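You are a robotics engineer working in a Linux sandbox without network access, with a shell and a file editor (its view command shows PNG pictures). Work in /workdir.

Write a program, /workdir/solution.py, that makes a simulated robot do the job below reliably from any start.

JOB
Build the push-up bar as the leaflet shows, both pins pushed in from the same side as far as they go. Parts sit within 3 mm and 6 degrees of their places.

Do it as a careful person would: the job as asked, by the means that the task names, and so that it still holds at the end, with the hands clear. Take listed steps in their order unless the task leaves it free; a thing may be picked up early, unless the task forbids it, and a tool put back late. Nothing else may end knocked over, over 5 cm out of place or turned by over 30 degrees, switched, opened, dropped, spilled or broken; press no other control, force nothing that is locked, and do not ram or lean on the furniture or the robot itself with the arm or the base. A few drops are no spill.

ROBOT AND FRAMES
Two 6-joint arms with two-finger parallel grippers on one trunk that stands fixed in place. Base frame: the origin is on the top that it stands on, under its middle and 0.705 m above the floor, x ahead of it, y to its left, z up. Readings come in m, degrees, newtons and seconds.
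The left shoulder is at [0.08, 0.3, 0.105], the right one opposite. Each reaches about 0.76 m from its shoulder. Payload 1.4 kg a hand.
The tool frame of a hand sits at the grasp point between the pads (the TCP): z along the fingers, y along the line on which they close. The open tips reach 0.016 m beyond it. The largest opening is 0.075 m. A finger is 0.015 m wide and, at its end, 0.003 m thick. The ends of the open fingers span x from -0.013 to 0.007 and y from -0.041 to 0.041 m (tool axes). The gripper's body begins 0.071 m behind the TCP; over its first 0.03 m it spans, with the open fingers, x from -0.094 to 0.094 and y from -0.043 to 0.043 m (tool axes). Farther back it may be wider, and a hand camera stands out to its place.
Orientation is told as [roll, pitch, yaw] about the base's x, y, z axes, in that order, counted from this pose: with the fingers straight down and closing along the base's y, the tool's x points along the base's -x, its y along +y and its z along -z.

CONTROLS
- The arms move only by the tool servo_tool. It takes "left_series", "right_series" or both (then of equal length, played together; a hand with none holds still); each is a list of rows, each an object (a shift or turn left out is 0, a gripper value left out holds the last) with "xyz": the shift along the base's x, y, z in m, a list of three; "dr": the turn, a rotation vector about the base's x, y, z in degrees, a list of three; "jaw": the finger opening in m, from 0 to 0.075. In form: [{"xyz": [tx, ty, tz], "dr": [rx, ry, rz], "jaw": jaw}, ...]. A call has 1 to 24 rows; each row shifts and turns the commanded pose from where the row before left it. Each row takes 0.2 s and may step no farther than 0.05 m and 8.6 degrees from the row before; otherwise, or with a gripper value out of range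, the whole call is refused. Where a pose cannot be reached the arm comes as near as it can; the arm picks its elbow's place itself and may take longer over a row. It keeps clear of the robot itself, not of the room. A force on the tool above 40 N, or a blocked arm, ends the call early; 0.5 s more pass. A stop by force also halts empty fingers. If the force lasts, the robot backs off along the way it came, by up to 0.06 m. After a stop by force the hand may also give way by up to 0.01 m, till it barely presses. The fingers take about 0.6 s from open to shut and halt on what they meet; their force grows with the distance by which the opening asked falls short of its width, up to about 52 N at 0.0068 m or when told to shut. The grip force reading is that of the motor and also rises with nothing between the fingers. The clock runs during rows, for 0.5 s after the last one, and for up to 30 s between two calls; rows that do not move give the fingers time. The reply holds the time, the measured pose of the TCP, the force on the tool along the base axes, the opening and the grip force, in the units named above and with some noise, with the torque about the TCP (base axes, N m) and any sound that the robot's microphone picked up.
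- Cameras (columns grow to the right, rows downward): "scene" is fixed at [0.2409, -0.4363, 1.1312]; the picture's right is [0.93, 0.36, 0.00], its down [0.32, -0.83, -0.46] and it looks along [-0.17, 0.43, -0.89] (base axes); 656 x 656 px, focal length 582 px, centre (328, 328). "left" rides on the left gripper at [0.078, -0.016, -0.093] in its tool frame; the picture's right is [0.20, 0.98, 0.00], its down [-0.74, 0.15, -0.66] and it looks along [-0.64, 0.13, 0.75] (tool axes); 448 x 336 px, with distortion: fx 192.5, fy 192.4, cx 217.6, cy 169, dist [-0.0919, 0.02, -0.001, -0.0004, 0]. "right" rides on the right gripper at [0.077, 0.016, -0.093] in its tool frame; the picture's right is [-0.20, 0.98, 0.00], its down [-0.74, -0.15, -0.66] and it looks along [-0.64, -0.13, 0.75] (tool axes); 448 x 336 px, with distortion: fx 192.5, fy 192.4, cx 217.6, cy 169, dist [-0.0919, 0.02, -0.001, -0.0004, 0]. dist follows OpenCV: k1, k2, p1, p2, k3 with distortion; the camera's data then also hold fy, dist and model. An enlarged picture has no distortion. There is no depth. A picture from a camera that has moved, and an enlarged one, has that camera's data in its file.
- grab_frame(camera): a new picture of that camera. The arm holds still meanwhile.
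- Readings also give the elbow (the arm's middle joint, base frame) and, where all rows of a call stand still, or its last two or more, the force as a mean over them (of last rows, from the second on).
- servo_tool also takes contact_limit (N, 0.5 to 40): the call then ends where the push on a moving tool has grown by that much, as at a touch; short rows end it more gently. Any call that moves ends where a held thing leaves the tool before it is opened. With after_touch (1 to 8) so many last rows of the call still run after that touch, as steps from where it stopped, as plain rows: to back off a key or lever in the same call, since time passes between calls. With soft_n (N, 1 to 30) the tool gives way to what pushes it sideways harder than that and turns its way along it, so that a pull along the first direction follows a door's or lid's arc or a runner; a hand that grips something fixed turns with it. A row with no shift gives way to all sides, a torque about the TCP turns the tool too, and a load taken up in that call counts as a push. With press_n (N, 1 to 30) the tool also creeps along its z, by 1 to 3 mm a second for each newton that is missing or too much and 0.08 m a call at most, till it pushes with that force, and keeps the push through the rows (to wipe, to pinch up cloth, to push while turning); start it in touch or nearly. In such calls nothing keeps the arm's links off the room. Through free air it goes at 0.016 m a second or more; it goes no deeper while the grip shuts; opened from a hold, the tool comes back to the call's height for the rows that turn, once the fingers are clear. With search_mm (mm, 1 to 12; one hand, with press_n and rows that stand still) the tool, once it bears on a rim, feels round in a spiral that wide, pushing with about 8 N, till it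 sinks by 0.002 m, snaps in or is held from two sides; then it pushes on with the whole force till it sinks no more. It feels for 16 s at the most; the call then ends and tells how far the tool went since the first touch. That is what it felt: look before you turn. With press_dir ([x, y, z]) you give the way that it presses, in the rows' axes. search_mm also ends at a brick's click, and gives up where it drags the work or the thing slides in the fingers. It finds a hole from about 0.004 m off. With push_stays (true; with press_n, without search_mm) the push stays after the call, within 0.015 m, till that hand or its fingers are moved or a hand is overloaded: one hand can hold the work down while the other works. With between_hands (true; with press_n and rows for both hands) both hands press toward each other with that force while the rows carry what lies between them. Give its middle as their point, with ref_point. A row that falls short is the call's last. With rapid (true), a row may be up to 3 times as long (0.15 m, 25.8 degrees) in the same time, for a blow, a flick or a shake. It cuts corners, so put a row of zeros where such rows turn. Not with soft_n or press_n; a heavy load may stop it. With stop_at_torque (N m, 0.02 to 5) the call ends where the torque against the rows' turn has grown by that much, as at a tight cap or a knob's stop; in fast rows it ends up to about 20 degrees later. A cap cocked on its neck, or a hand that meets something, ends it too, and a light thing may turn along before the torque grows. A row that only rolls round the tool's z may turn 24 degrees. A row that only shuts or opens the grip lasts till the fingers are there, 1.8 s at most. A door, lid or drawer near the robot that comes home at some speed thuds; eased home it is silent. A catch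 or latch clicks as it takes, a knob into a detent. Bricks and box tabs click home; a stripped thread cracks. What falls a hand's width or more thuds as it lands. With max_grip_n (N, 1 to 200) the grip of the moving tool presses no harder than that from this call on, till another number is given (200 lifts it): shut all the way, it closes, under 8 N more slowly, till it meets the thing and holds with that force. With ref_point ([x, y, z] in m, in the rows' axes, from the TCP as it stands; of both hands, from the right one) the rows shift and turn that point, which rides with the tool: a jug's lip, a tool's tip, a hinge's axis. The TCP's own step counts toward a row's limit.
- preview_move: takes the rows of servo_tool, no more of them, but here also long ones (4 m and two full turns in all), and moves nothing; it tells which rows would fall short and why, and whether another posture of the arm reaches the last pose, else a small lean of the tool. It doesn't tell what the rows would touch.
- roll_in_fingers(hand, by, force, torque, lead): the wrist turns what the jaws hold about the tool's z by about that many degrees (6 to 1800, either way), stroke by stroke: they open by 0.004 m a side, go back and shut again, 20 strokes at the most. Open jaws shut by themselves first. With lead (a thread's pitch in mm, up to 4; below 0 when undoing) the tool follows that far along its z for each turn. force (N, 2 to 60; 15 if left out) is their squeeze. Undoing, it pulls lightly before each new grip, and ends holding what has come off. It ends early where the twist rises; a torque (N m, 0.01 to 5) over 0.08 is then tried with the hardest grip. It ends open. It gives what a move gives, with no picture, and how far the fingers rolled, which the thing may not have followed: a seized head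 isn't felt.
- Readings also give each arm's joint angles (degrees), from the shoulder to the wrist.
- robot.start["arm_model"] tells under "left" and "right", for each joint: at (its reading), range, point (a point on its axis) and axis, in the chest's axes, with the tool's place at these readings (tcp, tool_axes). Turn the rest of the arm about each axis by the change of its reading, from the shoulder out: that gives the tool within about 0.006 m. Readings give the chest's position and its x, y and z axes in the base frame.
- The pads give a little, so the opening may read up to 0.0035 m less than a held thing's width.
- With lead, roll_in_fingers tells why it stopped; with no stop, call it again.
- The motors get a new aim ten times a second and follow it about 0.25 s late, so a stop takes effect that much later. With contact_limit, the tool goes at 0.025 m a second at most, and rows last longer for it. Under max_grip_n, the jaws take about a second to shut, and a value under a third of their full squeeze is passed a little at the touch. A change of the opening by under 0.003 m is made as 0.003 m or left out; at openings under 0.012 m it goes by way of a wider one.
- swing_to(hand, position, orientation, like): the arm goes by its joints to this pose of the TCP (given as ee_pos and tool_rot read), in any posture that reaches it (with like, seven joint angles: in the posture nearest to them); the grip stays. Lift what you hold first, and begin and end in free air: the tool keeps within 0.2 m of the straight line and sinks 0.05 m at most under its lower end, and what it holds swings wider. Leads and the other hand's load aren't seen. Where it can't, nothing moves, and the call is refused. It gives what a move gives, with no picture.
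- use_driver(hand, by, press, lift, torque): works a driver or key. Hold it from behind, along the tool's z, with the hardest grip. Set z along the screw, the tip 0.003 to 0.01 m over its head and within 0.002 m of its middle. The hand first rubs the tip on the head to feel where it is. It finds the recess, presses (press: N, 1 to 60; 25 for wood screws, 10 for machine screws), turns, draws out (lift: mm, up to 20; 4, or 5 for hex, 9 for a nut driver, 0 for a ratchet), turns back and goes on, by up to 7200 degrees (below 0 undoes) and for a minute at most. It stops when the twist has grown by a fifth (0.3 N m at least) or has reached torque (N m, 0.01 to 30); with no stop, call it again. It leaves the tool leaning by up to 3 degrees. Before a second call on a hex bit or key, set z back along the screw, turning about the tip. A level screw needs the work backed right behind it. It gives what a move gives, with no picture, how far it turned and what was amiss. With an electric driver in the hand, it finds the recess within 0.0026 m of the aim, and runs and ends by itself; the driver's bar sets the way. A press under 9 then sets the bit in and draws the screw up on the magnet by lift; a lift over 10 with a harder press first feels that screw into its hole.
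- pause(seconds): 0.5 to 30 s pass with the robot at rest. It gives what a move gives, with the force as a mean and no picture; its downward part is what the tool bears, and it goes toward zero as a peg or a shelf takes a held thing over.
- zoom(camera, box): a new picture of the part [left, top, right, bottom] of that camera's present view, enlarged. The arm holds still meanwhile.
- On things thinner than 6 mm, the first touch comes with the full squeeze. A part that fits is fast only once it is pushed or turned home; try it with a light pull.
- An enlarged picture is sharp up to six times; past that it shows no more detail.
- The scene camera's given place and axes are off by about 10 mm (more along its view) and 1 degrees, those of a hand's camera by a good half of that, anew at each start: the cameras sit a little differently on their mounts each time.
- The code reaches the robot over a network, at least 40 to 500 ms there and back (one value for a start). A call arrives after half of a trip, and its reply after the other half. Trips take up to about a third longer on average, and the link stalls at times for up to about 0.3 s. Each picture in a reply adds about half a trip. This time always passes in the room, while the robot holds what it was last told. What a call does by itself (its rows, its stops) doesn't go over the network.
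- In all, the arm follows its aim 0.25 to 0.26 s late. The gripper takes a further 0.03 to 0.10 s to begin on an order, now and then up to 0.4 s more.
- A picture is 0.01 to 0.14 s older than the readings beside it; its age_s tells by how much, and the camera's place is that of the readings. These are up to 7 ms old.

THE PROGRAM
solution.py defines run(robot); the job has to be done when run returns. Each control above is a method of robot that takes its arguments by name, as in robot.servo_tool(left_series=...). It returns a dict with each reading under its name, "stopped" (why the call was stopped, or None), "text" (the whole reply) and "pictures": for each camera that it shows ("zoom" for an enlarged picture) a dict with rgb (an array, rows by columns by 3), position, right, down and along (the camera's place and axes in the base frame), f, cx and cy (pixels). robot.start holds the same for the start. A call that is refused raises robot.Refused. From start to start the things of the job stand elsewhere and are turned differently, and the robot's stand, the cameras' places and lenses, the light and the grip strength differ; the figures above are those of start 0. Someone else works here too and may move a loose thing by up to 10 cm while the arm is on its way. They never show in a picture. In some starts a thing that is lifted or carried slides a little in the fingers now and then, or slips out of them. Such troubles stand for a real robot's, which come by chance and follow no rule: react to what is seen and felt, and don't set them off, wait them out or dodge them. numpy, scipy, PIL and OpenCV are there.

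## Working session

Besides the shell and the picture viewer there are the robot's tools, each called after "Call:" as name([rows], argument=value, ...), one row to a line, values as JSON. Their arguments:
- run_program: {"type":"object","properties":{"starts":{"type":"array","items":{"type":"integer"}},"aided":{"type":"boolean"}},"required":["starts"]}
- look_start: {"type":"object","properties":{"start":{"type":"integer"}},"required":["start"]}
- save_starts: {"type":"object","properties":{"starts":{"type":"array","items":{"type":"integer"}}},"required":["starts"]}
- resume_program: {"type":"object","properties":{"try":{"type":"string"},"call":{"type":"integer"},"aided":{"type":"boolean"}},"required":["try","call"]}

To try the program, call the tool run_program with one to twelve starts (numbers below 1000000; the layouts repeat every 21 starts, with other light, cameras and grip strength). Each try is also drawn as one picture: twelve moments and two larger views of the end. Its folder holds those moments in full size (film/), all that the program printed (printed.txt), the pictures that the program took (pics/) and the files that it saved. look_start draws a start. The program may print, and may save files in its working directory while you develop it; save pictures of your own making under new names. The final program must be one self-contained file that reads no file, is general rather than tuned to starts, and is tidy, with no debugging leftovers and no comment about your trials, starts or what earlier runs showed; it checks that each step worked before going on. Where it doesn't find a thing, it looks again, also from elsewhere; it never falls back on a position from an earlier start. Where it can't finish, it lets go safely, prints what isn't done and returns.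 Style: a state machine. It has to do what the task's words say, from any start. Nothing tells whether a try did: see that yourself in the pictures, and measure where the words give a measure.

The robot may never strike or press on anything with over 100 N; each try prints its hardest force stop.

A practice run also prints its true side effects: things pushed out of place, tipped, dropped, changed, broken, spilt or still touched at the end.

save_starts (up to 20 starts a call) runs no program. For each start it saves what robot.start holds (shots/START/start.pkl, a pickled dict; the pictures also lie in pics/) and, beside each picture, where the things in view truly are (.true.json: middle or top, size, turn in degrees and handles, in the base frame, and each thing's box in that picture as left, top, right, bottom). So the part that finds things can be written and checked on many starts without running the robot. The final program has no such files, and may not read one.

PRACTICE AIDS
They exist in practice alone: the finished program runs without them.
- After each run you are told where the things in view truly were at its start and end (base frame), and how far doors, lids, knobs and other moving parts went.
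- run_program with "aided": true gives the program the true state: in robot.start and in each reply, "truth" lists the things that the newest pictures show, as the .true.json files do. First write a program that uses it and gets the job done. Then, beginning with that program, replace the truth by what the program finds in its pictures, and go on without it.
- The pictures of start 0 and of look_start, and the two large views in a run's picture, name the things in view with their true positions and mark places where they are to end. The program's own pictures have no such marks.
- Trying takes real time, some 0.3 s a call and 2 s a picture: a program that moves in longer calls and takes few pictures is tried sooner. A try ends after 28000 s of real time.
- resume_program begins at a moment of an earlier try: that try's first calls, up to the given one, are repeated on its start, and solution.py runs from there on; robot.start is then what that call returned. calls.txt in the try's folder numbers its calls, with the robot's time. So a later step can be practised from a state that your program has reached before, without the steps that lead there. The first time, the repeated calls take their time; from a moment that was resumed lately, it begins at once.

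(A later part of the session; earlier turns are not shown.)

```bash
cd /workdir && cat src/arm.py src/world.py
```

```text
# -------------------------------------------------------------------- arms

class Drift:
    """Learns how the true tool pose departs from the read one. A Kalman filter holds offsets of
    the joints, of the foot and of the tool, and a rest that fades as the posture changes."""

    def __init__(self, hand):
        self.hand, self.q, self.mean = hand, None, np.zeros(24)
        self.rest = spread(2.0, 0.45)
        sizes = [np.radians([1, 1.3, 1.3, 2, 2, 2]) ** 2, np.diag(spread(4, 0.6)),
                 np.diag(spread(3.5, 0.6)), np.diag(self.rest)]
        self.covariance = np.diag(np.concatenate(sizes))

    def basis(self, q):
        foot, upper, fore, wrist, tool = links(self.hand, q)
        pivot = apply(tool, -WRIST_TO_TCP)
        axes = [EZ, upper[:3, 1], fore[:3, 1], wrist[:3, 1], wrist[:3, 0], tool[:3, 2], EX, EY, EZ]
        points = [link[:3, 3] for link in (foot, upper, fore, wrist)] + [pivot] * 2 + [foot[:3, 3]] * 3
        back = tool[:3, :3].T
        turns = np.vstack([back @ np.cross(axes, tool[:3, 3] - points).T, back @ np.transpose(axes)])
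        return np.hstack([turns, np.vstack([back, np.zeros((3, 3))]), np.eye(6), np.eye(6)]
                         )[:, [*range(6), 9, 10, 11, 6, 7, 8, *range(12, 24)]]

    def state_at(self, q):
        keep = np.ones(24)
        if self.q is not None:
            keep[18:] = math.exp(-np.sum((q - self.q) ** 2) / 45 ** 2)
        covariance = self.covariance * np.outer(keep, keep)
        covariance[18:, 18:] += (1 - keep[-1] ** 2) * self.rest + spread(0.6, 0.15)
        return self.mean * keep, covariance

    def error(self, q):
        return self.basis(q) @ self.state_at(q)[0]

    def doubt(self, q):
        basis = self.basis(q)
        return basis @ self.state_at(q)[1] @ basis.T

    def learn(self, q, error, doubt):
        """Takes in the error and its covariance as a fit has left them."""
        (mean, covariance), basis = self.state_at(q), self.basis(q)
        before = basis @ covariance @ basis.T
        gain = covariance @ basis.T @ np.linalg.inv(before)
        self.q, self.mean = q, mean + gain @ (error - basis @ mean)
        self.covariance = covariance - gain @ (before - doubt) @ gain.T


class Arm:
    """One arm with its hand and camera. Its joints stick until the command leads them by a
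    friction band, so every move adds that lead, joint by joint, in the direction of travel."""

    def __init__(self, robot, hand):
        self.robot, self.hand, self.drift = robot, hand, Drift(hand)
        self.lens = robot.start["pictures"][hand]
        self.command = read_tool(robot.start, hand)
        self.mount = inv(self.command) @ camera_pose(self.lens)
        self.tool = Body("tool", palm_shape())
        box = Shape(margin=0.005).solid(corners((-0.014, 0.014), (-0.014, 0.014), (-0.028, 0)))
        self.camera = Body(hand, box, self.mount, self.tool)
        self.hold = Body("hold", parent=self.tool)
        self.fingers = [Body("finger", finger_shape(side), parent=self.tool) for side in (-1, 1)]
        self.links = [Body("link", shape) for shape in link_shapes()]
        self.bodies = [self.tool, self.camera, *self.fingers, *self.links]
        self.lead = np.array([[-0.45, -1.6, -1.2, -1.0, -0.95, -0.8], [0.45, 1.3, 0.6, 1.0, 0.95, 0.8]])
        self.shut = self.jolted = False
        self.note(robot.start)

    def note(self, reply):
        self.reply, self.width = reply, reply[self.hand + "_grip_width"]
        for side, finger in zip((-1, 1), self.fingers):
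            finger.local = pose([0, side * self.width / 2, 0])
        self.stands_at(read_tool(reply, self.hand))

    def stands_at(self, read):
        self.read, self.q = read, inverse(self.hand, read)
        self.tool.local = nudged(read, self.drift.error(self.q))
        for body, where in zip(self.links, links(self.hand, self.q)):
            body.local = where

    def learn(self, doubt):
        """Keeps what a fit has found out about the tool's true pose."""
        self.drift.learn(self.q, twist_to(self.read, self.tool.local), doubt)

    def joints_for(self, goal, rounds=3):
        """The joint readings at which the tool truly is at the goal, or None."""
        q = inverse(self.hand, goal)
        for _ in range(rounds):
            if q is not None:
                q = inverse(self.hand, goal @ inv(nudged(np.eye(4), self.drift.error(q))))
        return q

    def lag(self):
        commanded = inverse(self.hand, self.command)
        return np.zeros(6) if commanded is None else commanded - self.q

    def play(self, commands, jaw=None):
        """Sends commanded poses, one row each."""
        for first in range(0, len(commands), 24):
            poses = [self.command, *commands[first:first + 24]]
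            rows = [{"xyz": (b[:3, 3] - a[:3, 3]).tolist(),
                     "dr": np.degrees(rotvec(b[:3, :3] @ a[:3, :3].T)).tolist()}
                    for a, b in zip(poses, poses[1:])]
            if jaw is not None:
                rows[0]["jaw"] = float(jaw)
            self.note(self.robot.servo_tool(**{self.hand + "_series": rows}))
            self.command = poses[-1]
            if self.reply["stopped"] or "out of reach" in self.reply["text"]:
                self.command, self.jolted = self.read.copy(), True
                raise Setback("the %s arm was stopped: %s" % (self.hand, self.reply["stopped"]))

    def rebase(self):
        """After a stop the commanded pose is known only roughly; this sets it anew."""
        goal, reply = self.read, self.reply
        self.note(self.robot.swing_to(hand=self.hand, position=list(reply[self.hand + "_ee_pos"]),
                                      orientation=list(reply[self.hand + "_tool_rot"])))
        self.command, self.jolted = goal, False

    def send(self, joints):
        """Commands the given joint angles one after the other, then lets the arm come to rest."""
        commands, last = [], self.command
        for q in joints:
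            goal = forward(self.hand, np.clip(q, JOINT_LOW + 0.3, JOINT_HIGH - 0.3))
            distance, angle = gap(last, goal)
            count = max(1, math.ceil(max(distance / 0.048, angle / 8.3)))
            commands += [between(last, goal, (k + 1) / count) for k in range(count)]
            last = goal
        self.play(commands + [last] * 2)

    def follow(self, path, free=True):
        """Takes the joints through the given angles. Free moves teach the friction bands."""
        start, at, lag = self.q, self.q, self.lag()
        moving = np.abs(np.array(path) - start).max(0) > [0.08, 0.1, 0.1, 0.15, 0.15, 0.25]
        way, run, joints = np.zeros(6), np.zeros(6), []
        for q in path:
            new = np.where(moving & (np.abs(q - at) > 1e-3), np.sign(q - at), way)
            way, run = new, np.where(new == way, run, 0) + np.abs(q - at)
            held = np.clip(lag, *(self.lead.mean(0) + 0.6 * (self.lead - self.lead.mean(0))))
            wanted = np.where(way == 0, held, np.where(way > 0, self.lead[1], self.lead[0]))
            if not joints and np.abs(wanted - lag).max() > 0.6:
                joints.append(at + lag + 0.85 * (wanted - lag))
            lag, at = wanted, np.where(way != 0, q, at)
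            joints.append(at + lag)
        self.send(joints)
        for i, lag in enumerate(self.lag()):
            if free and way[i]:
                side, gain = int(way[i] > 0), 0.7 if run[i] > 1.2 else 0.3
                surprise = gain * np.clip(lag - self.lead[side, i], -1, 1)
                self.lead[side, i] += surprise
                self.lead[1 - side, i] += 0.6 * surprise

    def swing(self, path):
        """Follows a path of joint angles at travelling speed, easing in and out."""
        path = np.array([self.q, *path])
        steps = np.diff(path, axis=0)
        marks = np.r_[0, np.cumsum(np.abs(steps / [4.5, 4.5, 5, 7, 7, 12]).max(1) + 1e-6)]
        count = max(2, math.ceil(marks[-1]))
        shares = np.r_[0.3, np.arange(1, count), count - 0.45, count - 0.15, count] / count
        self.follow(np.array([np.interp(shares * marks[-1], marks, q) for q in path.T]).T)

    def line(self, goal, speed=0.06, free=True):
        """Straight move of the tool to a true pose."""
        start = self.tool.pose
        distance, angle = gap(start, goal)
        count = max(1, math.ceil(max(distance / (0.2 * speed), angle / (60 * speed))))
        shares = [(k + 1) / count for k in range(count)]
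        if distance > 0.008:
            shares.insert(-1, 1 - 0.3 / count)
        path = [self.joints_for(between(start, goal, share)) for share in shares]
        if any(q is None for q in path) or joint_margin(path[-1]) < 0.5:
            raise Setback("the %s arm cannot reach there" % self.hand)
        self.follow(path, free)

    def relax(self):
        """Takes the strain off the joints, so that the hand stays put when it lets go."""
        self.send([self.q + self.lead.mean(0)])

    def grip(self, opening):
        self.play([self.command], min(opening, 0.075))
        self.shut = opening == 0


# -------------------------------------------------------------------- world

FLAT = spread((0.8, 0.8, 0.2), (0.05, 0.05, 0.3))
WOBBLY = spread(0.5, (1.0, 0.8, 0.8))
IN_PLACE = spread((2, 2, 1.5), 2)
IN_FINGERS = spread((2.5, 1.5, 2.5), (1.2, 3.5, 1.2))
SEEN = 0.55                 # the share of a thing's edges that a picture has to bear out
PIXELS_PER_M = 2400


def around(point, radius):
    return point + corners(*[(-radius, radius)] * 3)


class World:
    """The robot and the things as they are believed to stand, kept in line with pictures."""

    def __init__(self, robot):
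        self.robot, self.chance = robot, np.random.default_rng(0)
        self.arms = {hand: Arm(robot, hand) for hand in SIDE}
        self.lens = robot.start["pictures"]["scene"]
        self.eye = Body("scene", local=camera_pose(self.lens))
        self.stand = Body("stand", stand_shape())
        self.sole, self.tray = Thing(sole_kind()), Thing(tray_kind())
        upright, pin, tray = upright_kind(), pin_kind(), self.tray
        self.parts = [Thing(upright, pose([x, 0.055, RACK_TOP + 0.0005]), tray) for x in (-0.105, -0.035)]
        self.parts += [Thing(bar_kind(), pose([0, -0.055, TRAY_FLOOR + BAR_RADIUS]), tray)]
        self.parts += [Thing(pin, pose([x, 0.055, TRAY_FLOOR + PIN_SHAFT]), tray) for x in (0.04, 0.105)]
        self.known = set(self.parts)

    def things(self):
        """The things whose places are known."""
        return [thing for thing in (self.sole, self.tray, *self.parts)
                if all(link in self.known for link in thing.chain() if isinstance(link, Thing))]

    def family(self, body):
        return [thing for thing in self.things() if body in thing.chain()]

    def machine(self):
        return [self.stand, *self.arms["left"].bodies, *self.arms["right"].bodies]

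    def blockers(self):
        return self.machine() + self.things()

    def ground(self, points):
        """Heights of the flat tops under some points."""
        tops = Solids([self.stand, *(thing for thing in (self.sole, self.tray) if thing in self.known)])
        return np.max([z * (tops.distance(level(points[:, :2], z - 0.001)) < 0)
                       for z in (TRAY_FLOOR, RACK_TOP, SOLE_HEIGHT)], axis=0)

    # ---- taking pictures

    def zoom(self, points, arm=None):
        """A picture of these points, by the arm's camera or else the scene camera."""
        camera, lens = (arm.camera, arm.lens) if arm else (self.eye, self.lens)
        size = np.array(lens["rgb"].shape[1::-1])
        rays = np.clip(project(camera, 1.0, 0.0, points)[0], -1.4, 1.4)
        rays *= 1 + lens.get("dist", [0.0])[0] * (rays ** 2).sum(1, keepdims=True).clip(0, 1.5)
        pixels = np.clip(rays * lens["f"] + [lens["cx"], lens["cy"]], 0, size)
        low, high = pixels.min(0), pixels.max(0)
        needed = 1.15 * ((high - low) / size).max() + 0.03
        fine_enough = lens["f"] / np.linalg.norm(points.mean(0) - camera.pose[:3, 3]) / PIXELS_PER_M
        span = np.floor(size * np.clip(max(needed, fine_enough), 0.17, 1))
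        corner = np.floor(np.clip((low + high - span) / 2, 0, size - span))
        box = [int(v) for v in (*corner, *(corner + span))]
        return Picture(self.robot.zoom(camera=camera.name, box=box)["pictures"]["zoom"], camera)

    def overview(self):
        return Picture(self.robot.grab_frame(camera="scene")["pictures"]["scene"], self.eye)

    def sees(self, pictures, *bodies):
        """Whether the pictures show the bodies where they are believed to be (None: not in view)."""
        blockers = self.blockers()
        shares, counts = np.array([support([picture], bodies, blockers) for picture in pictures]).T
        if counts.sum() <= 15:
            return None
        return bool(shares @ counts > SEEN * counts.sum() and (shares[counts > 60] > 0.35).all())

    # ---- fitting

    def match(self, pictures, groups, free, tries=8, blockers=None):
        """Fits the free bodies to the pictures from several starting points and keeps the best.
        Every group of bodies counts about the same in every picture, whatever its size."""
        blockers, bodies = blockers or self.blockers(), list(dict.fromkeys(itertools.chain(*groups)))
        priors = best = {body: body.local for body in free}
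        top, doubts, repeats = -math.inf, None, 0
        shaken = [body for body in free if np.trace(free[body][:3, :3]) > 0.0015 ** 2] or list(free)
        for attempt in range(tries):
            if attempt:
                body, scatter = shaken[-attempt % len(shaken)], 1.2 * (attempt > len(shaken))
                twist = self.chance.multivariate_normal(np.zeros(6), free[body])
                body.local = nudged(priors[body], scatter * twist)
                own = [picture for picture in pictures if body in picture.camera.chain()]
                for picture in own or self.chance.permutation(pictures):
                    snap(picture, body, free[body], bodies, Solids(blockers))
            found = fit(pictures, bodies, free, blockers, priors=priors, spacing=6.0)
            shares, counts = np.array([support([picture], group, blockers)
                                       for picture in pictures for group in groups]).T
            strain = sum(twist @ np.linalg.solve(free[body], twist)
                         for body in free for twist in [twist_to(priors[body], body.local)])
            score = np.average(shares, weights=counts / (counts + 30) + 1e-9) - 0.0012 * strain
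            repeats = 0 if score > top + 0.012 else repeats + (score > top - 0.012)
            if score > top:
                top, doubts, best = score, found, {body: body.local for body in free}
                worst = shares[counts > 30].min(initial=score)
            for body in free:
                body.local = best[body]
            if worst > 0.85 or (worst > 0.6 and repeats > len(shaken)):
                break
        return doubts

    def look(self, arms, points, loose):
        """Takes pictures of the points and fits the hands, the sole, the tray and the loose bodies,
        with more leeway for those that are not where they were. Returns the pictures."""
        pictures = [self.zoom(points, arm) for arm in arms]
        if Solids(self.machine()).hide(self.eye, points).mean() < 0.75:
            pictures.append(self.zoom(points))
        missing = self.refit(arms, pictures, loose, 12 if all(arm.drift.q is not None for arm in arms) else 30)
        if missing:
            self.refit(arms, pictures, loose | {body: 12 * loose[body] for body in missing}, 30)
        return pictures

    def refit(self, arms, pictures, loose, tries):
        """Undoes what the pictures do not bear out, and returns the loose bodies among that."""
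        things = self.things()
        free = {arm.tool: arm.drift.doubt(arm.q) for arm in arms}
        free |= {thing: FLAT for thing in (self.sole, self.tray) if thing in things} | loose
        fixed = [thing for thing in things if not any(arm.tool in thing.chain() for arm in self.arms.values())]
        own = {body: [body] if body.shape else self.family(body) for body in free}
        before = {body: body.local for body in free}
        doubts = self.match(pictures, [fixed, *(own[body] for body in loose)], free, tries)
        verdicts = {body: self.sees(pictures, *own[body]) for body in list(free)[len(arms):]}
        for arm, picture in zip(arms, pictures):
            if self.sees([picture], *fixed):
                arm.learn(doubts[arm.tool])
            else:
                verdicts[arm.tool] = False
        for body, verdict in verdicts.items():
            if not verdict:
                body.local = before[body]
        return [body for body in loose if verdicts[body] is False]

    def aim_scene_camera(self):
        """Corrects the scene camera's place by the arms' base plates."""
        picture, machine, prior = self.overview(), self.machine(), self.eye.local
        shift, _ = picture.best_shift([self.stand], Solids(machine), 0.045 * picture.f, 1)
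        self.eye.local = nudged(prior, np.r_[0, 0, 0, shift[1], -shift[0], 0] / picture.f)
        fit([picture], [self.stand], {self.eye: spread((7, 7, 12), 0.7)}, machine, (4, 3, 2, 2),
            {self.eye: prior}, 3.0)
        if support([picture], [self.stand], machine)[0] < SEEN:
            self.eye.local = prior

    def aim_hand_camera(self, arm, pictures):
        """Corrects a hand camera's place on its mount by the fingers."""
        hand = [arm.tool, *arm.fingers]
        self.match(pictures, [arm.fingers], {arm.camera: spread(3.5, 0.5)}, 16, hand)
        if support(pictures, arm.fingers, hand)[0] < SEEN:
            arm.camera.local = arm.mount

    def level(self, pictures, loose):
        """Lays the sole and the tray flat, where they and the loose bodies suit the pictures best."""
        things = [thing for thing in (self.sole, self.tray) if thing in self.known]
        free = {thing: spread((10, 10, 0.05), (0.02, 0.02, 2)) for thing in things} | loose
        priors = {body: body.local for body in free}
        for thing in things:
            where = thing.pose
            heading = spin(EZ, math.degrees(math.atan2(where[1, 0], where[0, 0])))
            priors[thing] = shifted(heading @ thing.kind.restings[0], where[:3, 3] * [1, 1, 0])
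        fit(pictures, [self.stand, *self.things()], free, self.blockers(), (4, 4, 4, 3, 2, 2, 2), priors)

    # ---- finding

    def confirm(self, thing, pictures):
        """Whether nothing in the pictures speaks against a thing's believed place."""
        was = thing.local
        self.match(pictures, [[thing]], {thing: IN_PLACE if thing in self.parts else 16 * FLAT}, 6)
        verdict = self.sees(pictures, thing)
        if not verdict or gap(was, thing.local)[0] < 0.001:
            thing.local = was
        return verdict is not False

    def find(self, thing, picture, centre, radius, arm=None, hints=()):
        """Seeks a thing around a point of the picture, and makes sure of it in a closer picture,
        which is returned (None if it is not found). Hints are further poses to try."""
        self.known.discard(thing)
        was, parent, small = thing.pose, thing.parent, thing in self.parts
        covers = self.machine() + [part for part in self.things() if part in self.parts]
        play = spread(4, 6) if small else spread((6, 6, 0.1), (0.02, 0.02, 3))
        places = propose(picture, thing, centre, radius, self.ground if small else lambda _: 0.0, covers)
        if thing is self.tray:
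            places += [where @ spin(EZ, 180) for where in places[:2]]
        self.known.add(thing)
        family, ranked = self.family(thing), []
        for where in [*places, *hints]:
            thing.place(where)
            fit([picture], family, {thing: play}, self.blockers(), (4, 3, 2, 2), spacing=3.0)
            share, count = support([picture], family, self.blockers())
            ranked.append((share * count / (count + 5) + 0.3 * colour_match(picture, thing, self.blockers()),
                           thing.pose))
        for _, where in sorted(ranked, key=lambda item: -item[0])[:3]:
            thing.place(nearest_twin(thing.kind, where, was))
            closer = self.zoom(thing.cloud(), arm)
            self.match([closer], [family], {thing: play + spread((0, 0, 8), (0.4, 0.4, 0))}, 12)
            if self.sees([closer], *family) and colour_match(closer, thing, self.blockers()) > 0.2:
                return closer
        thing.place(was, parent)
        self.known.discard(thing)
        return None
```

```bash
cd /workdir && cat src/plan.py src/job.py
```

```text
# ----------------------------------------------------------------- planning

SPARE = 0.02            # how much wider than a part the fingers open
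BACK_OFF = 0.055        # how far the hand stands back from a grasp
LIFT = 0.038            # how far a part is lifted out of its holder
HOVER = 0.026           # how far a part stands off from the mouth of its seat


def hand_probes():
    """Balls that cover a shut hand: place, radius, the room wanted round them, and their finger."""
    rows = []
    for side in (-1, 1):
        sections = finger_sections(side)
        for a, b in zip(sections, sections[1:]):
            for share, across in itertools.product((0, 0.34, 0.67), (0, 0.5)):
                ring = a + share * (b - a)
                for point in ring + across * (np.roll(ring, 1, 0) - ring):
                    rows.append([*point, 0, np.interp(point[2], [-0.05, 0, 0.01], [0.008, 0.003, 0.0015]), side])
    balls = [(corners(np.linspace(-0.082, 0, 5), np.linspace(-0.033, 0.033, 4), [-0.073]), 0.014),
             (corners([-0.044], [0], np.linspace(-0.11, -0.17, 3)), 0.032),
             (corners(np.linspace(0, 0.06, 4), [0], [-0.12]), 0.012),
             (corners([0.086], [-0.016, 0.016], [-0.104]), 0.02)]
    return np.array(rows + [[*point, radius, 0.012, 0] for points, radius in balls for point in points])


HAND_PROBES = hand_probes()
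FOREARM_PROBES = corners(np.linspace(0, FOREARM, 7), [0], [FOREARM_RISE])
WRIST_PROBES = np.array([[0, 0, -0.035], [0.06, 0, -WRIST_LINK]])


@dataclass
class Seat:
    """Where a part is to go. It travels down the body's z, the last stretch of that in the fit."""
    name: str
    kind: Kind
    body: Body
    depth: float = 0.0
    snug: float = 0.0015                            # the gap that may be left
    lying: np.ndarray = field(default_factory=lambda: np.eye(4))     # the part's pose in the body
    marks: list = field(default_factory=list)       # what has to be seen before the part goes in
    part: Thing = None

    def back(self, distance):
        """The part's pose that far short of home."""
        return self.body.pose @ pose(distance * EZ) @ self.lying

    def offset(self, part):
        """How far a part is short of home, its leading end to the side, and how it is turned."""
        home = self.back(0)
        where = nearest_twin(self.kind, part.pose, home)
        end = apply(inv(self.body.pose) @ where @ inv(self.lying), -self.depth * EZ)
        turned = gap(home, where)[1]
        if len(self.kind.twins) > 4:
            turned = math.degrees(math.acos(min(1.0, home[:3, 2] @ where[:3, 2])))
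        return end[2] + self.depth, math.hypot(*end[:2]), turned

    def has_entered(self, part):
        short, aside, turned = self.offset(part)
        return -0.004 < short < self.depth - 0.004 and aside < 0.004 and turned < 8

    def is_filled_by(self, part):
        short, aside, turned = self.offset(part)
        return -0.003 < short < self.snug + 0.0005 and aside < 0.003 and turned < 5


@dataclass
class Plan:
    rating: float
    arm: Arm
    twin: np.ndarray        # of the part, as it is picked
    grasp: Grasp
    target: Seat


class Planner:
    """Rates poses of one arm among some bodies: 1 is ample, below 0 impossible."""

    def __init__(self, arm, bodies):
        self.arm, self.room = arm, Solids(bodies)

    def rate_joints(self, q, tool, width, load=(), wanted=1.0):
        foot, upper, fore, wrist, _ = links(self.arm.hand, q)
        probes = HAND_PROBES
        hand = apply(tool, probes[:, :3] + np.outer(probes[:, 5], EY) * width / 2)
        points = np.vstack([hand, apply(fore, FOREARM_PROBES), apply(wrist, WRIST_PROBES),
                            apply(tool, np.reshape(load, (-1, 3)))])
        radii = np.r_[probes[:, 3], np.full(9, 0.04), np.zeros(len(load))]
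        needs = np.r_[probes[:, 4], np.full(9, 0.012), np.full(len(load), 0.004)].clip(0.004 * (wanted - 1))
        clear = np.minimum(self.room.distance(points), points[:, 2]) - radii
        own = apply(inv(upper), hand)
        own[:, 2] -= own[:, 2].clip(-SHOULDER_UP, UPPER_ARM)
        own_clear = (np.linalg.norm(own, axis=1) - probes[:, 3]).min() - 0.05
        return min(1.0, (clear / needs).min(), own_clear / 0.02, (joint_margin(q) - 2) / 8)

    def rate(self, tools, width, floor=0.0):
        """The worst rating of some poses; gives up once it is no better than the floor."""
        worst = 1.0
        for tool in tools:
            if tool[2, 2] > 0.3 or joint_margin(inverse(self.arm.hand, tool)) < -4:
                return -1.0
            q = self.arm.joints_for(tool, 1)
            worst = min(worst, -1.0 if q is None else self.rate_joints(q, tool, width))
            if worst <= floor:
                break
        return worst

    def best_twin(self, kind, grasp, places):
        """The rating of a grasp at all these places of a part, and the twin that serves best."""
        best = (-1.0, None)
        for twin in kind.twins:
            tools = [place @ twin @ grasp.pose for place in places]
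            tilt = 0.25 * abs(tools[0][2, 1])
            if 1 - tilt > best[0]:
                floor = max(best[0] + tilt, 0)
                rating = self.rate([*tools, tools[0] @ pose(-BACK_OFF * EZ)], grasp.width + SPARE, floor)
                if rating > floor:
                    rating = min(rating, self.rate(tools[:1], grasp.width) + 0.5)
                if rating > 0.15 and rating - tilt > best[0]:
                    best = (rating - tilt, twin)
        return best

    def pick(self, kind, where, grasp):
        return self.best_twin(kind, grasp, [where, shifted(where, LIFT * EZ)])

    def put(self, seat, grasp):
        return self.best_twin(seat.kind, grasp, [seat.back(0), seat.back(seat.depth + HOVER)])

    def route(self, goal, width, load=()):
        """Joint angles that lead to the goal, arching over whatever is in the way."""
        start, shares, best = self.arm.q, np.linspace(0, 1, 17)[1:], (-9.0, None)
        for lift, lead in itertools.product((0, 8, 16, 26, 38), (0.0, 0.12)):
            eased = np.clip((shares - lead) / (1 - 2 * lead), 0, 1)
            arch = np.minimum(1, np.minimum(shares, 1 - shares) / 0.25)
            path = start + np.outer(eased, goal - start) + np.outer(arch, [0, -lift, -0.2 * lift, 0, 0, 0])
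            path = np.clip(path, JOINT_LOW + 2, JOINT_HIGH - 2)
            rating = min(self.rate_joints(q, nudged(forward(self.arm.hand, q), self.arm.drift.error(q)),
                                          width, load, 1 + 5 * height)
                         + max(0, (10 - joint_margin(q)) / 8)
                         for q, height in zip(path[:-1], arch))
            best = max(best, (rating - lift / 200, path), key=lambda item: item[0])
            if rating > 0.95:
                break
        if best[0] < -0.2:
            raise Setback("no clear way for the %s arm" % self.arm.hand)
        return best[1]

    def viewpoints(self, point, distances, leans, room=1.0):
        """Tool poses from which the hand's camera sees a point, the best first."""
        rated = []
        for distance, yaw, lean, side in itertools.product(distances, range(0, 360, 20), leans, (-40, -20, 0, 20, 40)):
            frame = turn(EZ, yaw) @ turn(EX, side) @ turn(EY, -lean) @ TOOL_DOWN
            tool = pose(point - frame @ [0.01, 0, distance], frame)
            q = self.arm.joints_for(tool, 1)
            if joint_margin(q) > 8 and self.rate_joints(q, tool, 0.1, (), room) > 0.95:
                rated.append((abs(lean - leans[0]) + abs(side) + 200 * distance, tool))
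        return [tool for _, tool in sorted(rated, key=lambda item: item[0])]

# ------------------------------------------------------------ state machine

class State(enum.Enum):
    WAKE = enum.auto()
    SURVEY = enum.auto()
    CHOOSE = enum.auto()
    FETCH = enum.auto()
    CARRY = enum.auto()
    INSERT = enum.auto()
    LAY = enum.auto()
    RELEASE = enum.auto()
    PUSH = enum.auto()
    INSPECT = enum.auto()
    RECOVER = enum.auto()
    GIVE_UP = enum.auto()
    DONE = enum.auto()


WORK_AREA = corners(np.linspace(0.12, 0.55, 8), np.linspace(-0.22, 0.38, 10), (0.01, 0.1))
IN_PLACE = spread((2, 2, 0.8), (2, 2, 2))


class Job:
    def __init__(self, robot):
        self.robot, self.world = robot, World(robot)
        self.arm, self.helper = self.world.arms["left"], self.world.arms["right"]
        self.keep_out, self.watchers = [], []
        self.seat = self.target = self.part = self.grasp = self.twin = None
        sole, kinds = self.world.sole, [part.kind for part in self.world.parts]
        self.seats = [Seat("upright", kinds[0], Body("seat", None, pose([x, 0, 0]), sole), -EZ, TENON)
                      for x in (-SOCKET_X, SOCKET_X)]
        self.seats += [Seat("grip bar", kinds[2], Body("seat", None, pose([0, 0, HOLE_Z]), sole), -EZ,
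                            UPRIGHT_TOP - HOLE_Z + BAR_RADIUS)]
        self.seats += [Seat("pin", kinds[3], Body("seat", None, facing_y(-1, UPRIGHT_HALF, x, HOLE_Z), sole),
                            -EZ, PIN_SHAFT, 0.016) for x in (-SOCKET_X, SOCKET_X)]

    def run(self, state=State.WAKE):
        while state is not State.DONE:
            state = self.step(state)

    def step(self, state):
        return getattr(self, state.name.lower())()

    # ---- helpers

    def holding(self):
        return self.part is not None and self.part.parent is self.arm.hold

    def planner(self, arm=None, moving=None):
        return Planner(self.world, arm or self.arm, self.keep_out, self.part if self.holding() else moving)

    def travel(self, goal, arm=None):
        """Takes an arm through free air to a tool pose or to joint angles."""
        arm = arm or self.arm
        q = goal if goal.ndim == 1 else arm.joints_for(goal)
        if joint_margin(q) < 1:
            raise Setback("the %s arm cannot reach there" % arm.hand)
        load = apply(inv(arm.tool.pose), self.part.cloud()) if self.holding() and arm is self.arm else ()
        arm.swing(self.planner(arm).route(q, arm.width, load))

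    def park(self, arm):
        """Swings an arm outward, to where it hides least of the work from the scene camera."""
        def hidden(q):
            bodies = [Body("link", body.shape, where) for body, where
                      in zip([*arm.links, arm.tool], links(arm.hand, q))]
            return Solids(bodies).hide(self.world.eye, WORK_AREA).sum()
        if arm is self.arm:
            choices = [[-bearing, -15, 90, 70, 90, 0] for bearing in (50, 70)]
        else:
            choices = [[-bearing, *rest, 90, 0] for bearing in (60, 45, 85) for rest in ([0, 90, 70], [30, 65, 55])]
        self.travel(min(np.array(choices, float), key=hidden), arm)

    def watch(self, seat):
        """Sets the helper's camera where it sees a pin's hole and the way to it from the side."""
        world, helper = self.world, self.helper
        mouth, axis = seat.body.pose[:3, 3], seat.body.pose[:3, 2]
        points = mouth + np.outer(np.linspace(0.002, 0.05, 5), axis)
        solids = Solids([body for body in world.blockers() if body not in helper.bodies and body is not self.part])
        choices = []
        for tool in self.planner(helper).viewpoints(points[2], (0.2, 0.28, 0.36, 0.44), (60, 45, 75, 30), 12):
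            camera = Body("camera", local=tool @ helper.camera.local)
            sight = camera.pose[:3, 3] - mouth
            cost = 2 * abs(unit(sight) @ axis - 0.5) + abs(unit(sight)[2] - 0.3) + 2 * np.linalg.norm(sight)
            choices.append((cost + 3 * solids.hide(camera, points).mean(), tool))
        if choices:
            self.travel(min(choices, key=lambda item: item[0])[1], helper)
            self.watchers = [helper]
            world.look(helper, world.sole.cloud(), {})

    def tool_at(self, where):
        """The tool pose that puts the held part at a pose."""
        return where @ self.twin @ inv(self.part.pose) @ self.arm.tool.pose

    # ---- states

    def wake(self):
        """Lifts both hands clear of the table and out of the scene camera's way."""
        for arm in (self.arm, self.helper):
            arm.swing([arm.q + [0, -4, -6, -2, 0, 0], arm.q + [0, -14, -8, -4, 0, 0]])
            tips = np.vstack([finger.cloud()[:24] for finger in arm.fingers])
            first = self.world.zoom(tips, arm)
            self.park(arm)
            tips = np.vstack([finger.cloud()[:24] for finger in arm.fingers])
            self.world.aim_hand_camera(arm, [first, self.world.zoom(tips, arm)])
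        return State.SURVEY

    def survey(self):
        world = self.world
        picture = world.aim_scene_camera()
        closer = [world.find(thing, picture, WORK_AREA.mean(0), 0.42) for thing in (world.sole, world.tray)]
        if world.sole.pose[:3, 0] @ (world.tray.pose - world.sole.pose)[:3, 3] < 0:
            world.sole.local = world.sole.local @ spin(EZ, 180)
        world.level([picture, *closer], [world.sole, world.tray], {world.eye: spread((6, 6, 10), 0.6)})
        world.level([picture, *closer], [], {part: IN_PLACE for part in world.parts})
        beyond = Shape().solid(corners((0.17, 0.6), (0.0, 0.6), (0, 0.22)))
        beyond.solid(corners((0.03, 0.6), (0.2, 0.6), (0, 0.2)))
        self.keep_out = [Body("other things", beyond, world.tray.pose)]
        return State.CHOOSE

    def choose(self):
        """Takes the leaflet's next step, and plans the grasp for it."""
        self.seat = next((seat for seat in self.seats if seat.part is None), None)
        if self.seat is None:
            return State.INSPECT
        used = [seat.part for seat in self.seats]
        self.part = next(part for part in self.world.parts if part.kind is self.seat.kind and part not in used)
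        planner, kind, where = self.planner(moving=self.part), self.part.kind, self.part.pose
        picks = [(planner.pick(kind, where, grasp), planner.put(self.seat, grasp), grasp) for grasp in kind.grasps]
        rated = [(min(pick[0], put[0]) - grasp.cost, pick[1], grasp, self.seat) for pick, put, grasp in picks
                 if pick[1] is not None and put[1] is not None]
        if not rated:
            takes = sorted((item for item in picks if item[0][1] is not None), key=lambda item: item[2].cost - item[0][0])
            gives = sorted((item for item in picks if item[1][1] is not None), key=lambda item: item[2].cost - item[1][0])
            for spot in self.spots(kind):
                again = max([min(put[0], planner.pick(kind, spot.body.pose, grasp)[0]) - grasp.cost
                             for _, put, grasp in gives[:3]], default=-1)
                for pick, _, grasp in takes[:8] if again > -0.3 else []:
                    rating, twin = planner.put(spot, grasp)
                    if twin is not None:
                        rated.append((min(pick[0], rating) - grasp.cost + again, pick[1], grasp, spot))
        if not rated:
            raise Setback("no way to bring the %s to its place" % kind.name)
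        _, twin, self.grasp, self.target = max(rated, key=lambda item: item[0])
        self.part.local = self.part.local @ twin
        return State.FETCH

    def spots(self, kind):
        """Places in the tray where a part can be laid down to be gripped anew."""
        spots = []
        for x, yaw in itertools.product((-0.03, 0.04), range(0, 360, 30)):
            lying = spin(EZ, yaw) @ kind.restings[0]
            middle = apply(lying, np.vstack(kind.shape.hulls)).mean(0)
            local = shifted(lying, [x - middle[0], -0.04 - middle[1], TRAY_FLOOR + 0.0005])
            spots.append(Seat("tray", kind, Body("spot", None, local, self.world.tray), -local[2, :3]))
        return spots

    def fetch(self):
        world, arm, part, grasp = self.world, self.arm, self.part, self.grasp
        if abs(arm.width - grasp.width - SPARE) > 0.004:
            arm.grip(grasp.width + SPARE)
        if arm.drift.q is None:
            self.travel(self.planner().viewpoints(part.pose[:3, 3] + 0.05 * EZ, [0.14], (0, 15, 30, 45))[0])
            world.look(arm, world.tray.cloud(), {})
        self.travel(part.pose @ grasp.pose @ pose([0, 0, -BACK_OFF]))
        for back in (0.02, 0.0):
            around = np.vstack([part.cloud(), part.pose[:3, 3] + corners(*[(-0.04, 0.04)] * 3)])
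            pictures = world.look(arm, around, {part: IN_PLACE})
            if not world.sees(pictures, part):
                raise Setback("the %s is not where it was" % part.name)
            arm.line(part.pose @ grasp.pose @ pose([0, 0, -back]))
        arm.settle(part.pose @ grasp.pose, 0.0012, 2)
        arm.grip(0.0)
        if abs(arm.width - grasp.width) > 0.006:
            raise Setback("the fingers did not close on the %s" % part.name)
        arm.hold.local, part.parent, part.local = np.eye(4), arm.hold, inv(grasp.pose)
        arm.line(shifted(arm.tool.pose, 0.038 * EZ), free=False)
        return State.CARRY

    def sight(self):
        """Looks at the held part and at the place where it is to go."""
        world, part, seat = self.world, self.part, self.target
        points = np.vstack([part.cloud(), apply(seat.back(seat.depth), np.vstack(part.shape.hulls)),
                            apply(seat.back(seat.depth), part.shape.hulls[-1].mean(0)) + corners(*[(-0.025, 0.025)] * 3)])
        pictures = world.look(self.arm, points, {self.arm.hold: IN_FINGERS}, self.watchers)
        if not world.sees(pictures, part):
            raise Setback("the %s is not seen in the fingers" % part.name)
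        return pictures

    def carry(self):
        seat = self.target
        rating, self.twin = self.planner().put(seat, self.grasp)
        if self.twin is None:
            raise Setback("the place of the %s is out of reach" % self.part.name)
        self.travel(self.tool_at(seat.back(seat.depth + 0.03)))
        if seat.short:
            self.watch(seat)
        self.sight()
        return State.INSERT if seat is self.seat else State.LAY

    def miss(self):
        """How the held part's leading end stands to the mouth of its seat, in the seat's axes."""
        seat = self.target
        return twist_to(seat.body.pose, self.part.pose @ inv(self.twin) @ pose(seat.depth * seat.way))

    def insert(self):
        arm, seat = self.arm, self.target
        for attempt in range(8):
            arm.line(self.tool_at(seat.back(seat.depth + 0.004)), 0.04)
            self.sight()
            miss = self.miss()
            print("  near", attempt, mmdeg(miss), arm.reply["left_wrist_force"])
            if np.hypot(*miss[:2]) < 0.0012:
                arm.line(self.tool_at(seat.back(seat.depth - 0.009)), 0.04, free=False)
                print("  peck", mmdeg(self.miss()), arm.reply["left_wrist_force"])
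                self.sight()
                print("   seen", mmdeg(self.miss()))
                if self.miss()[2] < -0.0055:
                    break
            arm.line(self.tool_at(seat.back(seat.depth + 0.022)))
        else:
            raise Setback("the %s does not go in" % self.part.name)
        for beyond in (0.002, 0.008, 0.02):
            arm.line(self.tool_at(seat.back(seat.short - beyond)), 0.04, free=False)
            print("  push", mmdeg(self.miss()), arm.reply["left_wrist_force"])
            if self.miss()[2] < seat.short - seat.depth + 0.001:
                break
        self.sight()
        print("   seen", mmdeg(self.miss()))
        return State.RELEASE

    def lay(self):
        self.arm.line(self.tool_at(self.target.back(0.01)))
        self.sight()
        self.arm.line(self.tool_at(self.target.back(-0.001)), 0.03, free=False)
        return State.RELEASE

    def release(self):
        world, arm, part, seat = self.world, self.arm, self.part, self.target
        arm.send([arm.q + arm.lead.mean(0)])
        arm.grip(self.grasp.width + SPARE)
        part.place(seat.back(max(0, seat.depth + self.miss()[2]) if seat.short else 0), seat.body.parent)
        arm.line(arm.tool.pose @ pose([0, 0, -BACK_OFF]))
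        pictures = world.look(arm, np.vstack([part.cloud(), part.pose[:3, 3] + corners(*[(-0.04, 0.04)] * 3)]), {part: IN_PLACE if seat is self.seat else spread(3, 3)},
                              self.watchers if seat is self.seat else [])
        print("  released", world.sees(pictures, part), mmdeg(twist_to(seat.body.pose, part.pose)))
        if seat is self.seat:
            seat.part = part
        return State.PUSH if seat.short else State.CHOOSE

    def push(self):
        return State.DONE

    def inspect(self):
        self.park(self.arm)
        return State.DONE


def run(robot):
    Job(robot).run()
```

```bash
cd /workdir && cat src/dev.py src/devrun.py tmp/lib.py tmp/rp.py tmp/p1.py; diff old/src_013/plan.py src/plan.py | head -150
```

```text
# ---------------------------------------------------------------- dev helpers
import pickle as _pickle, time as _time, traceback as _tb
np.set_printoptions(precision=2, suppress=True, linewidth=200)
class Rec:
    """records every call"""
    def __init__(self, robot):
        self._r = robot; self.start = robot.start; self.Refused = robot.Refused; self.log = [("start", {}, self._strip(robot.start))]
    def _strip(self, r):
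        out = dict(r)
        out["pictures"] = {k: {a: b for a, b in p.items() if a != "rgb"} for k, p in r.get("pictures", {}).items()}
        return out
    def __getattr__(self, name):
        if name.startswith('__'): raise AttributeError(name)
        def f(**kw):
            try:
                r = getattr(self._r, name)(**kw)
            except self.Refused as e:
                self.log.append((name, kw, {"refused": str(e)})); raise
            self.log.append((name, kw, self._strip(r)))
            return r
        return f
    def save(self):
        _pickle.dump(self.log, open("log.pkl", "wb"))
def truth(r, name):
    return [o for o in r["truth"] if o["name"] == name]
def tool_frame(yaw, lean=0.0, side=0.0):
    return turn(EZ, yaw) @ turn(EY, -lean) @ turn(EX, side) @ TOOL_DOWN
def mmdeg(t): return np.r_[t[:3]*1000, np.degrees(t[3:])]
def draw(p,bodies,blockers,k=1,spacing=4):
    im=cv2.resize(np.ascontiguousarray(p.rgb[:,:,::-1]),None,fx=k,fy=k,interpolation=cv2.INTER_CUBIC); so=Solids(blockers)
    for b in bodies:
        pts,ways=p.outline(b,so,spacing)
        if not len(pts): continue
        px,n=p.normals(b,pts,ways); off,c=p.edges_near(px,n,3)
        for (u,v),o,cc in zip(px,off,c):
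            cv2.circle(im,(int(round(((u+.5)*k-.5)*16)),int(round(((v+.5)*k-.5)*16))),14,(0,255,0) if abs(o)<1.2 and cc>FAINT else (255,0,255),-1,cv2.LINE_AA,4)
    return im

# ---------------------------------------------------------------- dev run
import sys as _sys, types as _types, os as _os
_m=_types.ModuleType('_sol'); _sys.modules['_sol']=_m
for _k,_v in list(globals().items()):
    if isinstance(_v,type) and _v.__module__==__name__: _v.__module__='_sol'; setattr(_m,_k,_v)
class _P(_pickle.Pickler):
    def persistent_id(self,o): return 'robot' if isinstance(o,Rec) else None
_N=[0]; _REC=[None]
def _n(): return _N[0]+len(_REC[0].log)-1
_look=World.look
def _look2(self,arm,points,loose,helpers=()):
    t0=_time.process_time(); b4={b:b.local for b in [*loose,self.sole,self.tray]}; e0=arm.drift.error(arm.q); q0=arm.q
    ps=_look(self,arm,points,loose,helpers); bl=self.blockers(); th=self.things()
    s='   look#%d'%_n()
    for p in ps: s+=' [%s f%d'%(p.camera.name[0],p.f)+''.join(' %s %.2f/%d'%(t.name[:3],*r) for t in th for r in [support([p],[t],bl)] if r[1]>12)+']'
    s+=' dtool %s'%mmdeg(arm.drift.error(arm.q)-e0)
    for b in b4:
        d=mmdeg(twist_to(b4[b],b.local))
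        if np.abs(d).max()>.3: s+=' d%s %s'%(b.name[:4],d)
    tr=arm.reply.get('truth') and _REC[0].log[-1][2].get('truth')
    for t in (th if tr else []):
        if t is self.tray or (t.parent is self.tray and t not in loose): continue
        c=(lambda p:(p.min(0)+p.max(0))/2)(np.vstack(t.shape.hulls)); c=apply(t.pose,c)*1000
        o=[o for o in tr if t.name in o['name']]
        if o:
            o=min(o,key=lambda o:np.linalg.norm(np.array(o['centre'])*1000-c)); e=c-np.array(o['centre'])*1000
            if np.abs(e).max()>1.2 or t.name=='pin': s+=' ERR%s %s t%d'%(t.name[:3],e.round(1),o['tilt'])
    print(s.replace('  ',' '),'%.1fs'%(_time.process_time()-t0))
    ims=[draw(p,th,bl) for p in ps]; H=max(i.shape[0] for i in ims)
    cv2.imwrite('look_%03d.jpg'%_n(),np.hstack([cv2.resize(i,(i.shape[1]*H//i.shape[0],H)) for i in ims]))
    return ps
World.look=_look2
_step=Job.step
def _step2(self,state):
    _P(open('ck_%03d_%s.pkl'%(_n(),state.name),'wb')).dump((self,state.name)); t0=_time.process_time()
    print('%s #%d t=%.0f'%(state.name,_n(),self.arm.reply['clock']))
    new=_step(self,state)
    if state is State.CHOOSE and new is State.FETCH:
        T=self.part.pose@self.grasp.pose; print('  plan',self.part.name,'->',self.target.name,'z in part',self.grasp.pose[:3,2],'q',inverse('left',T).round(),'%.1fs'%(_time.process_time()-t0))
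    if state is State.WAKE: print('  mounts',[mmdeg(twist_to(a.mount,a.camera.local)) for a in self.world.arms.values()])
    if state is State.SURVEY: print('  ',[(t.name,(t.pose[:3,3]*1000).round(1),round(math.degrees(math.atan2(t.pose[1,0],t.pose[0,0])),1)) for t in (self.world.sole,self.world.tray)])
    return new
Job.step=_step2
def run(robot):
    robot=Rec(robot); _REC[0]=robot
    try:
        if RESUME and robot.start['clock']>0:
            class U(_pickle.Unpickler):
                def persistent_load(self,i): return robot
            job,state=U(open(RESUME,'rb')).load(); _N[0]=int(RESUME.split('ck_')[1][:3]); state=State[state]
            if 'patch' in globals(): state=patch(job,state)
            job.run(state)
        else: Job(robot).run()
    finally: robot.save()
import os,json,pickle,glob,sys,time
os.chdir('/workdir')
exec(''.join(open('src/%s.py'%n).read() for n in 'head kin shapes kinds vis find arm world plan job dev'.split() if os.path.exists('src/%s.py'%n)))
def montage(ims,n,path,w=None):
    if w: ims=[cv2.resize(i,(w,int(i.shape[0]*w/i.shape[1])),interpolation=cv2.INTER_AREA) for i in ims]
    H=max(i.shape[0] for i in ims); W=max(i.shape[1] for i in ims)
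    ims=[np.pad(i,((0,H-i.shape[0]),(0,W-i.shape[1]),(0,0))) for i in ims]
    while len(ims)%n: ims.append(ims[0]*0)
    cv2.imwrite(path,np.vstack([np.hstack(ims[k:k+n]) for k in range(0,len(ims),n)]))
"""replay helpers"""
exec(open('/workdir/tmp/lib.py').read())
import types
_m=types.ModuleType('_sol'); sys.modules['_sol']=_m
for _k,_v in list(globals().items()):
    if isinstance(_v,type): setattr(_m,_k,_v)
class Replay:
    class Refused(Exception): pass
    def __init__(self,run,at=0):
        self.dir=glob.glob('runs/%03d_*'%run)[0] if isinstance(run,int) else run
        self.log=pickle.load(open(self.dir+'/log.pkl','rb'))
        js=sorted(glob.glob(self.dir+'/pics/*.json')); pool=[(j,json.load(open(j))) for j in js if 'true' not in j]
        self.files={}
        for i,(name,kw,r) in enumerate(self.log):
            for k,p in r.get('pictures',{}).items():
                for j,d in pool:
                    if j.endswith('_%s.json'%k) and abs(d['f']-p['f'])<.02 and abs(d['cx']-p['cx'])<.02 and np.abs(np.subtract(d['position'],p['position'])).max()<1e-4:
                        self.files[i,k]=j[:-5]+'.png'; pool.remove((j,d)); break
        self.n=at; self.start=self.reply(0)
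    def reply(self,i):
        r=dict(self.log[i][2]); r['pictures']={k:dict(p,rgb=cv2.imread(self.files[i,k])[:,:,::-1].copy()) for k,p in r.get('pictures',{}).items() if (i,k) in self.files}
        return r
    def __getattr__(self,name):
        if name.startswith('__'): raise AttributeError(name)
        def f(**kw):
            self.n+=1
            assert self.log[self.n][0]==name,(self.n,self.log[self.n][0],name)
            return self.reply(self.n)
        return f
def load(run,n,base=0):
    """job at checkpoint n of a run, with a replaying robot (base: first call of a resumed run)"""
    rb=Replay(run,n-base)
    class U(pickle.Unpickler):
        def persistent_load(self,i): return rb
    job,state=U(open(sorted(glob.glob(rb.dir+'/ck_%03d_*.pkl'%n))[-1],'rb')).load()
    return job,State[state],rb
exec(open('/workdir/tmp/lib.py').read())
def setup(i,shift=(0,0)):
    class R: start=pickle.load(open(f'shots/{i}/start.pkl','rb'))
    tr={o['name']:o for o in json.load(open(f'shots/{i}/pics/000_scene.true.json'))['things']}
    j=Job(R); w=j.world
    w.sole.local=pose(np.r_[np.add(tr['bar sole']['centre'][:2],shift),.024],turn(EZ,tr['bar sole']['yaw'])); w.tray.local=pose(tr['bar tray']['centre'][:2]+[0],turn(EZ,tr['bar tray']['yaw']))
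    w.known|={w.sole,w.tray}
    j.helper.stands_at(forward('right',np.array([-60,0,90,70,90,0.]))); j.arm.stands_at(forward('left',np.array([-50,-15,90,70,90,0.])))
    beyond = Shape().solid(corners((0.17, 0.6), (0.0, 0.6), (0, 0.22))).solid(corners((0.03, 0.6), (0.2, 0.6), (0, 0.2)))
    j.keep_out=[Body('o',beyond,w.tray.pose)]
    return j
def lean(g): return round(math.degrees(math.atan2(-g.pose[2,0],-g.pose[2,2])))
if __name__=='__main__':
  print(forward('left',np.array([-50,-15,90,70,90,0.]))[:3,3],forward('right',np.array([-60,0,90,70,90,0.]))[:3,3],forward('right',np.array([-60,30,65,55,90,0.]))[:3,3])
  for i in map(int,sys.argv[1:]):
    j=setup(i); t0=time.time(); out='%2d'%i
    while True:
        try:
            if j.choose() is State.INSPECT: break
        except Setback as e: out+=' FAIL %s'%e; break
        pl=j.planner(moving=j.part); r,tw=pl.put(j.target,j.grasp); r0=pl.pick(j.part.kind,j.part.pose,j.grasp)[0]
        out+=' | %s%s %d %.1f %.1f'%(j.part.name[:3],'' if j.target is j.seat else '*',lean(j.grasp),r0,r)
        j.part.place(j.target.body.pose,j.target.body.parent)
        if j.target is j.seat: j.seat.part=j.part
    print(out,'%.0fs'%(time.time()-t0))
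5a6,7
> LIFT = 0.038            # how far a part is lifted out of its holder
> HOVER = 0.026           # how far a part stands off from the mouth of its seat
32c34
<     """Where a part is to go. It travels along way, and the last stretch of that lies in the fit."""
---
>     """Where a part is to go. It travels down the body's z, the last stretch of that in the fit."""
36d37
<     way: np.ndarray                 # in the seat's own frame
38c39,41
<     short: float = 0.0              # what is left to push when the fingers let go
---
>     snug: float = 0.0015                            # the gap that may be left
>     lying: np.ndarray = field(default_factory=lambda: np.eye(4))     # the part's pose in the body
>     marks: list = field(default_factory=list)       # what has to be seen before the part goes in
43c46,73
<         return self.body.pose @ pose(-distance * self.way)
---
>         return self.body.pose @ pose(distance * EZ) @ self.lying
> 
>     def offset(self, part):
>         """How far a part is short of home, its leading end to the side, and how it is turned."""
>         home = self.back(0)
>         where = nearest_twin(self.kind, part.pose, home)
>         end = apply(inv(self.body.pose) @ where @ inv(self.lying), -self.depth * EZ)
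>         turned = gap(home, where)[1]
>         if len(self.kind.twins) > 4:
>             turned = math.degrees(math.acos(min(1.0, home[:3, 2] @ where[:3, 2])))
>         return end[2] + self.depth, math.hypot(*end[:2]), turned
> 
>     def has_entered(self, part):
>         short, aside, turned = self.offset(part)
>         return -0.004 < short < self.depth - 0.004 and aside < 0.004 and turned < 8
> 
>     def is_filled_by(self, part):
>         short, aside, turned = self.offset(part)
>         return -0.003 < short < self.snug + 0.0005 and aside < 0.003 and turned < 5
> 
> 
> @dataclass
> class Plan:
>     rating: float
>     arm: Arm
>     twin: np.ndarray        # of the part, as it is picked
>     grasp: Grasp
>     target: Seat
47c77
<     """Rates poses of one arm among the things as they stand now: 1 is ample, below 0 impossible."""
---
>     """Rates poses of one arm among some bodies: 1 is ample, below 0 impossible."""
49,52c79,80
<     def __init__(self, world, arm, keep_out, moving=None):
<         self.arm = arm
<         others = [body for body in world.blockers() if body not in arm.bodies and body is not moving]
<         self.room = Solids(others + keep_out)
---
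>     def __init__(self, arm, bodies):
>         self.arm, self.room = arm, Solids(bodies)
81c109
<         """The twin with which a grasp serves best at all these places of a part, and its rating."""
---
>         """The rating of a grasp at all these places of a part, and the twin that serves best."""
87,88c115,118
<                 tools.append(tools[0] @ pose([0, 0, -BACK_OFF]))
<                 rating = self.rate(tools, grasp.width + SPARE, max(best[0] + tilt, 0))
---
>                 floor = max(best[0] + tilt, 0)
>                 rating = self.rate([*tools, tools[0] @ pose(-BACK_OFF * EZ)], grasp.width + SPARE, floor)
>                 if rating > floor:
>                     rating = min(rating, self.rate(tools[:1], grasp.width) + 0.5)
94c124
<         return self.best_twin(kind, grasp, [where, shifted(where, 0.035 * EZ)])
---
>         return self.best_twin(kind, grasp, [where, shifted(where, LIFT * EZ)])
97c127
<         return self.best_twin(seat.kind, grasp, [seat.back(seat.short), seat.back(seat.depth + 0.02)])
---
>         return self.best_twin(seat.kind, grasp, [seat.back(0), seat.back(seat.depth + HOVER)])
```

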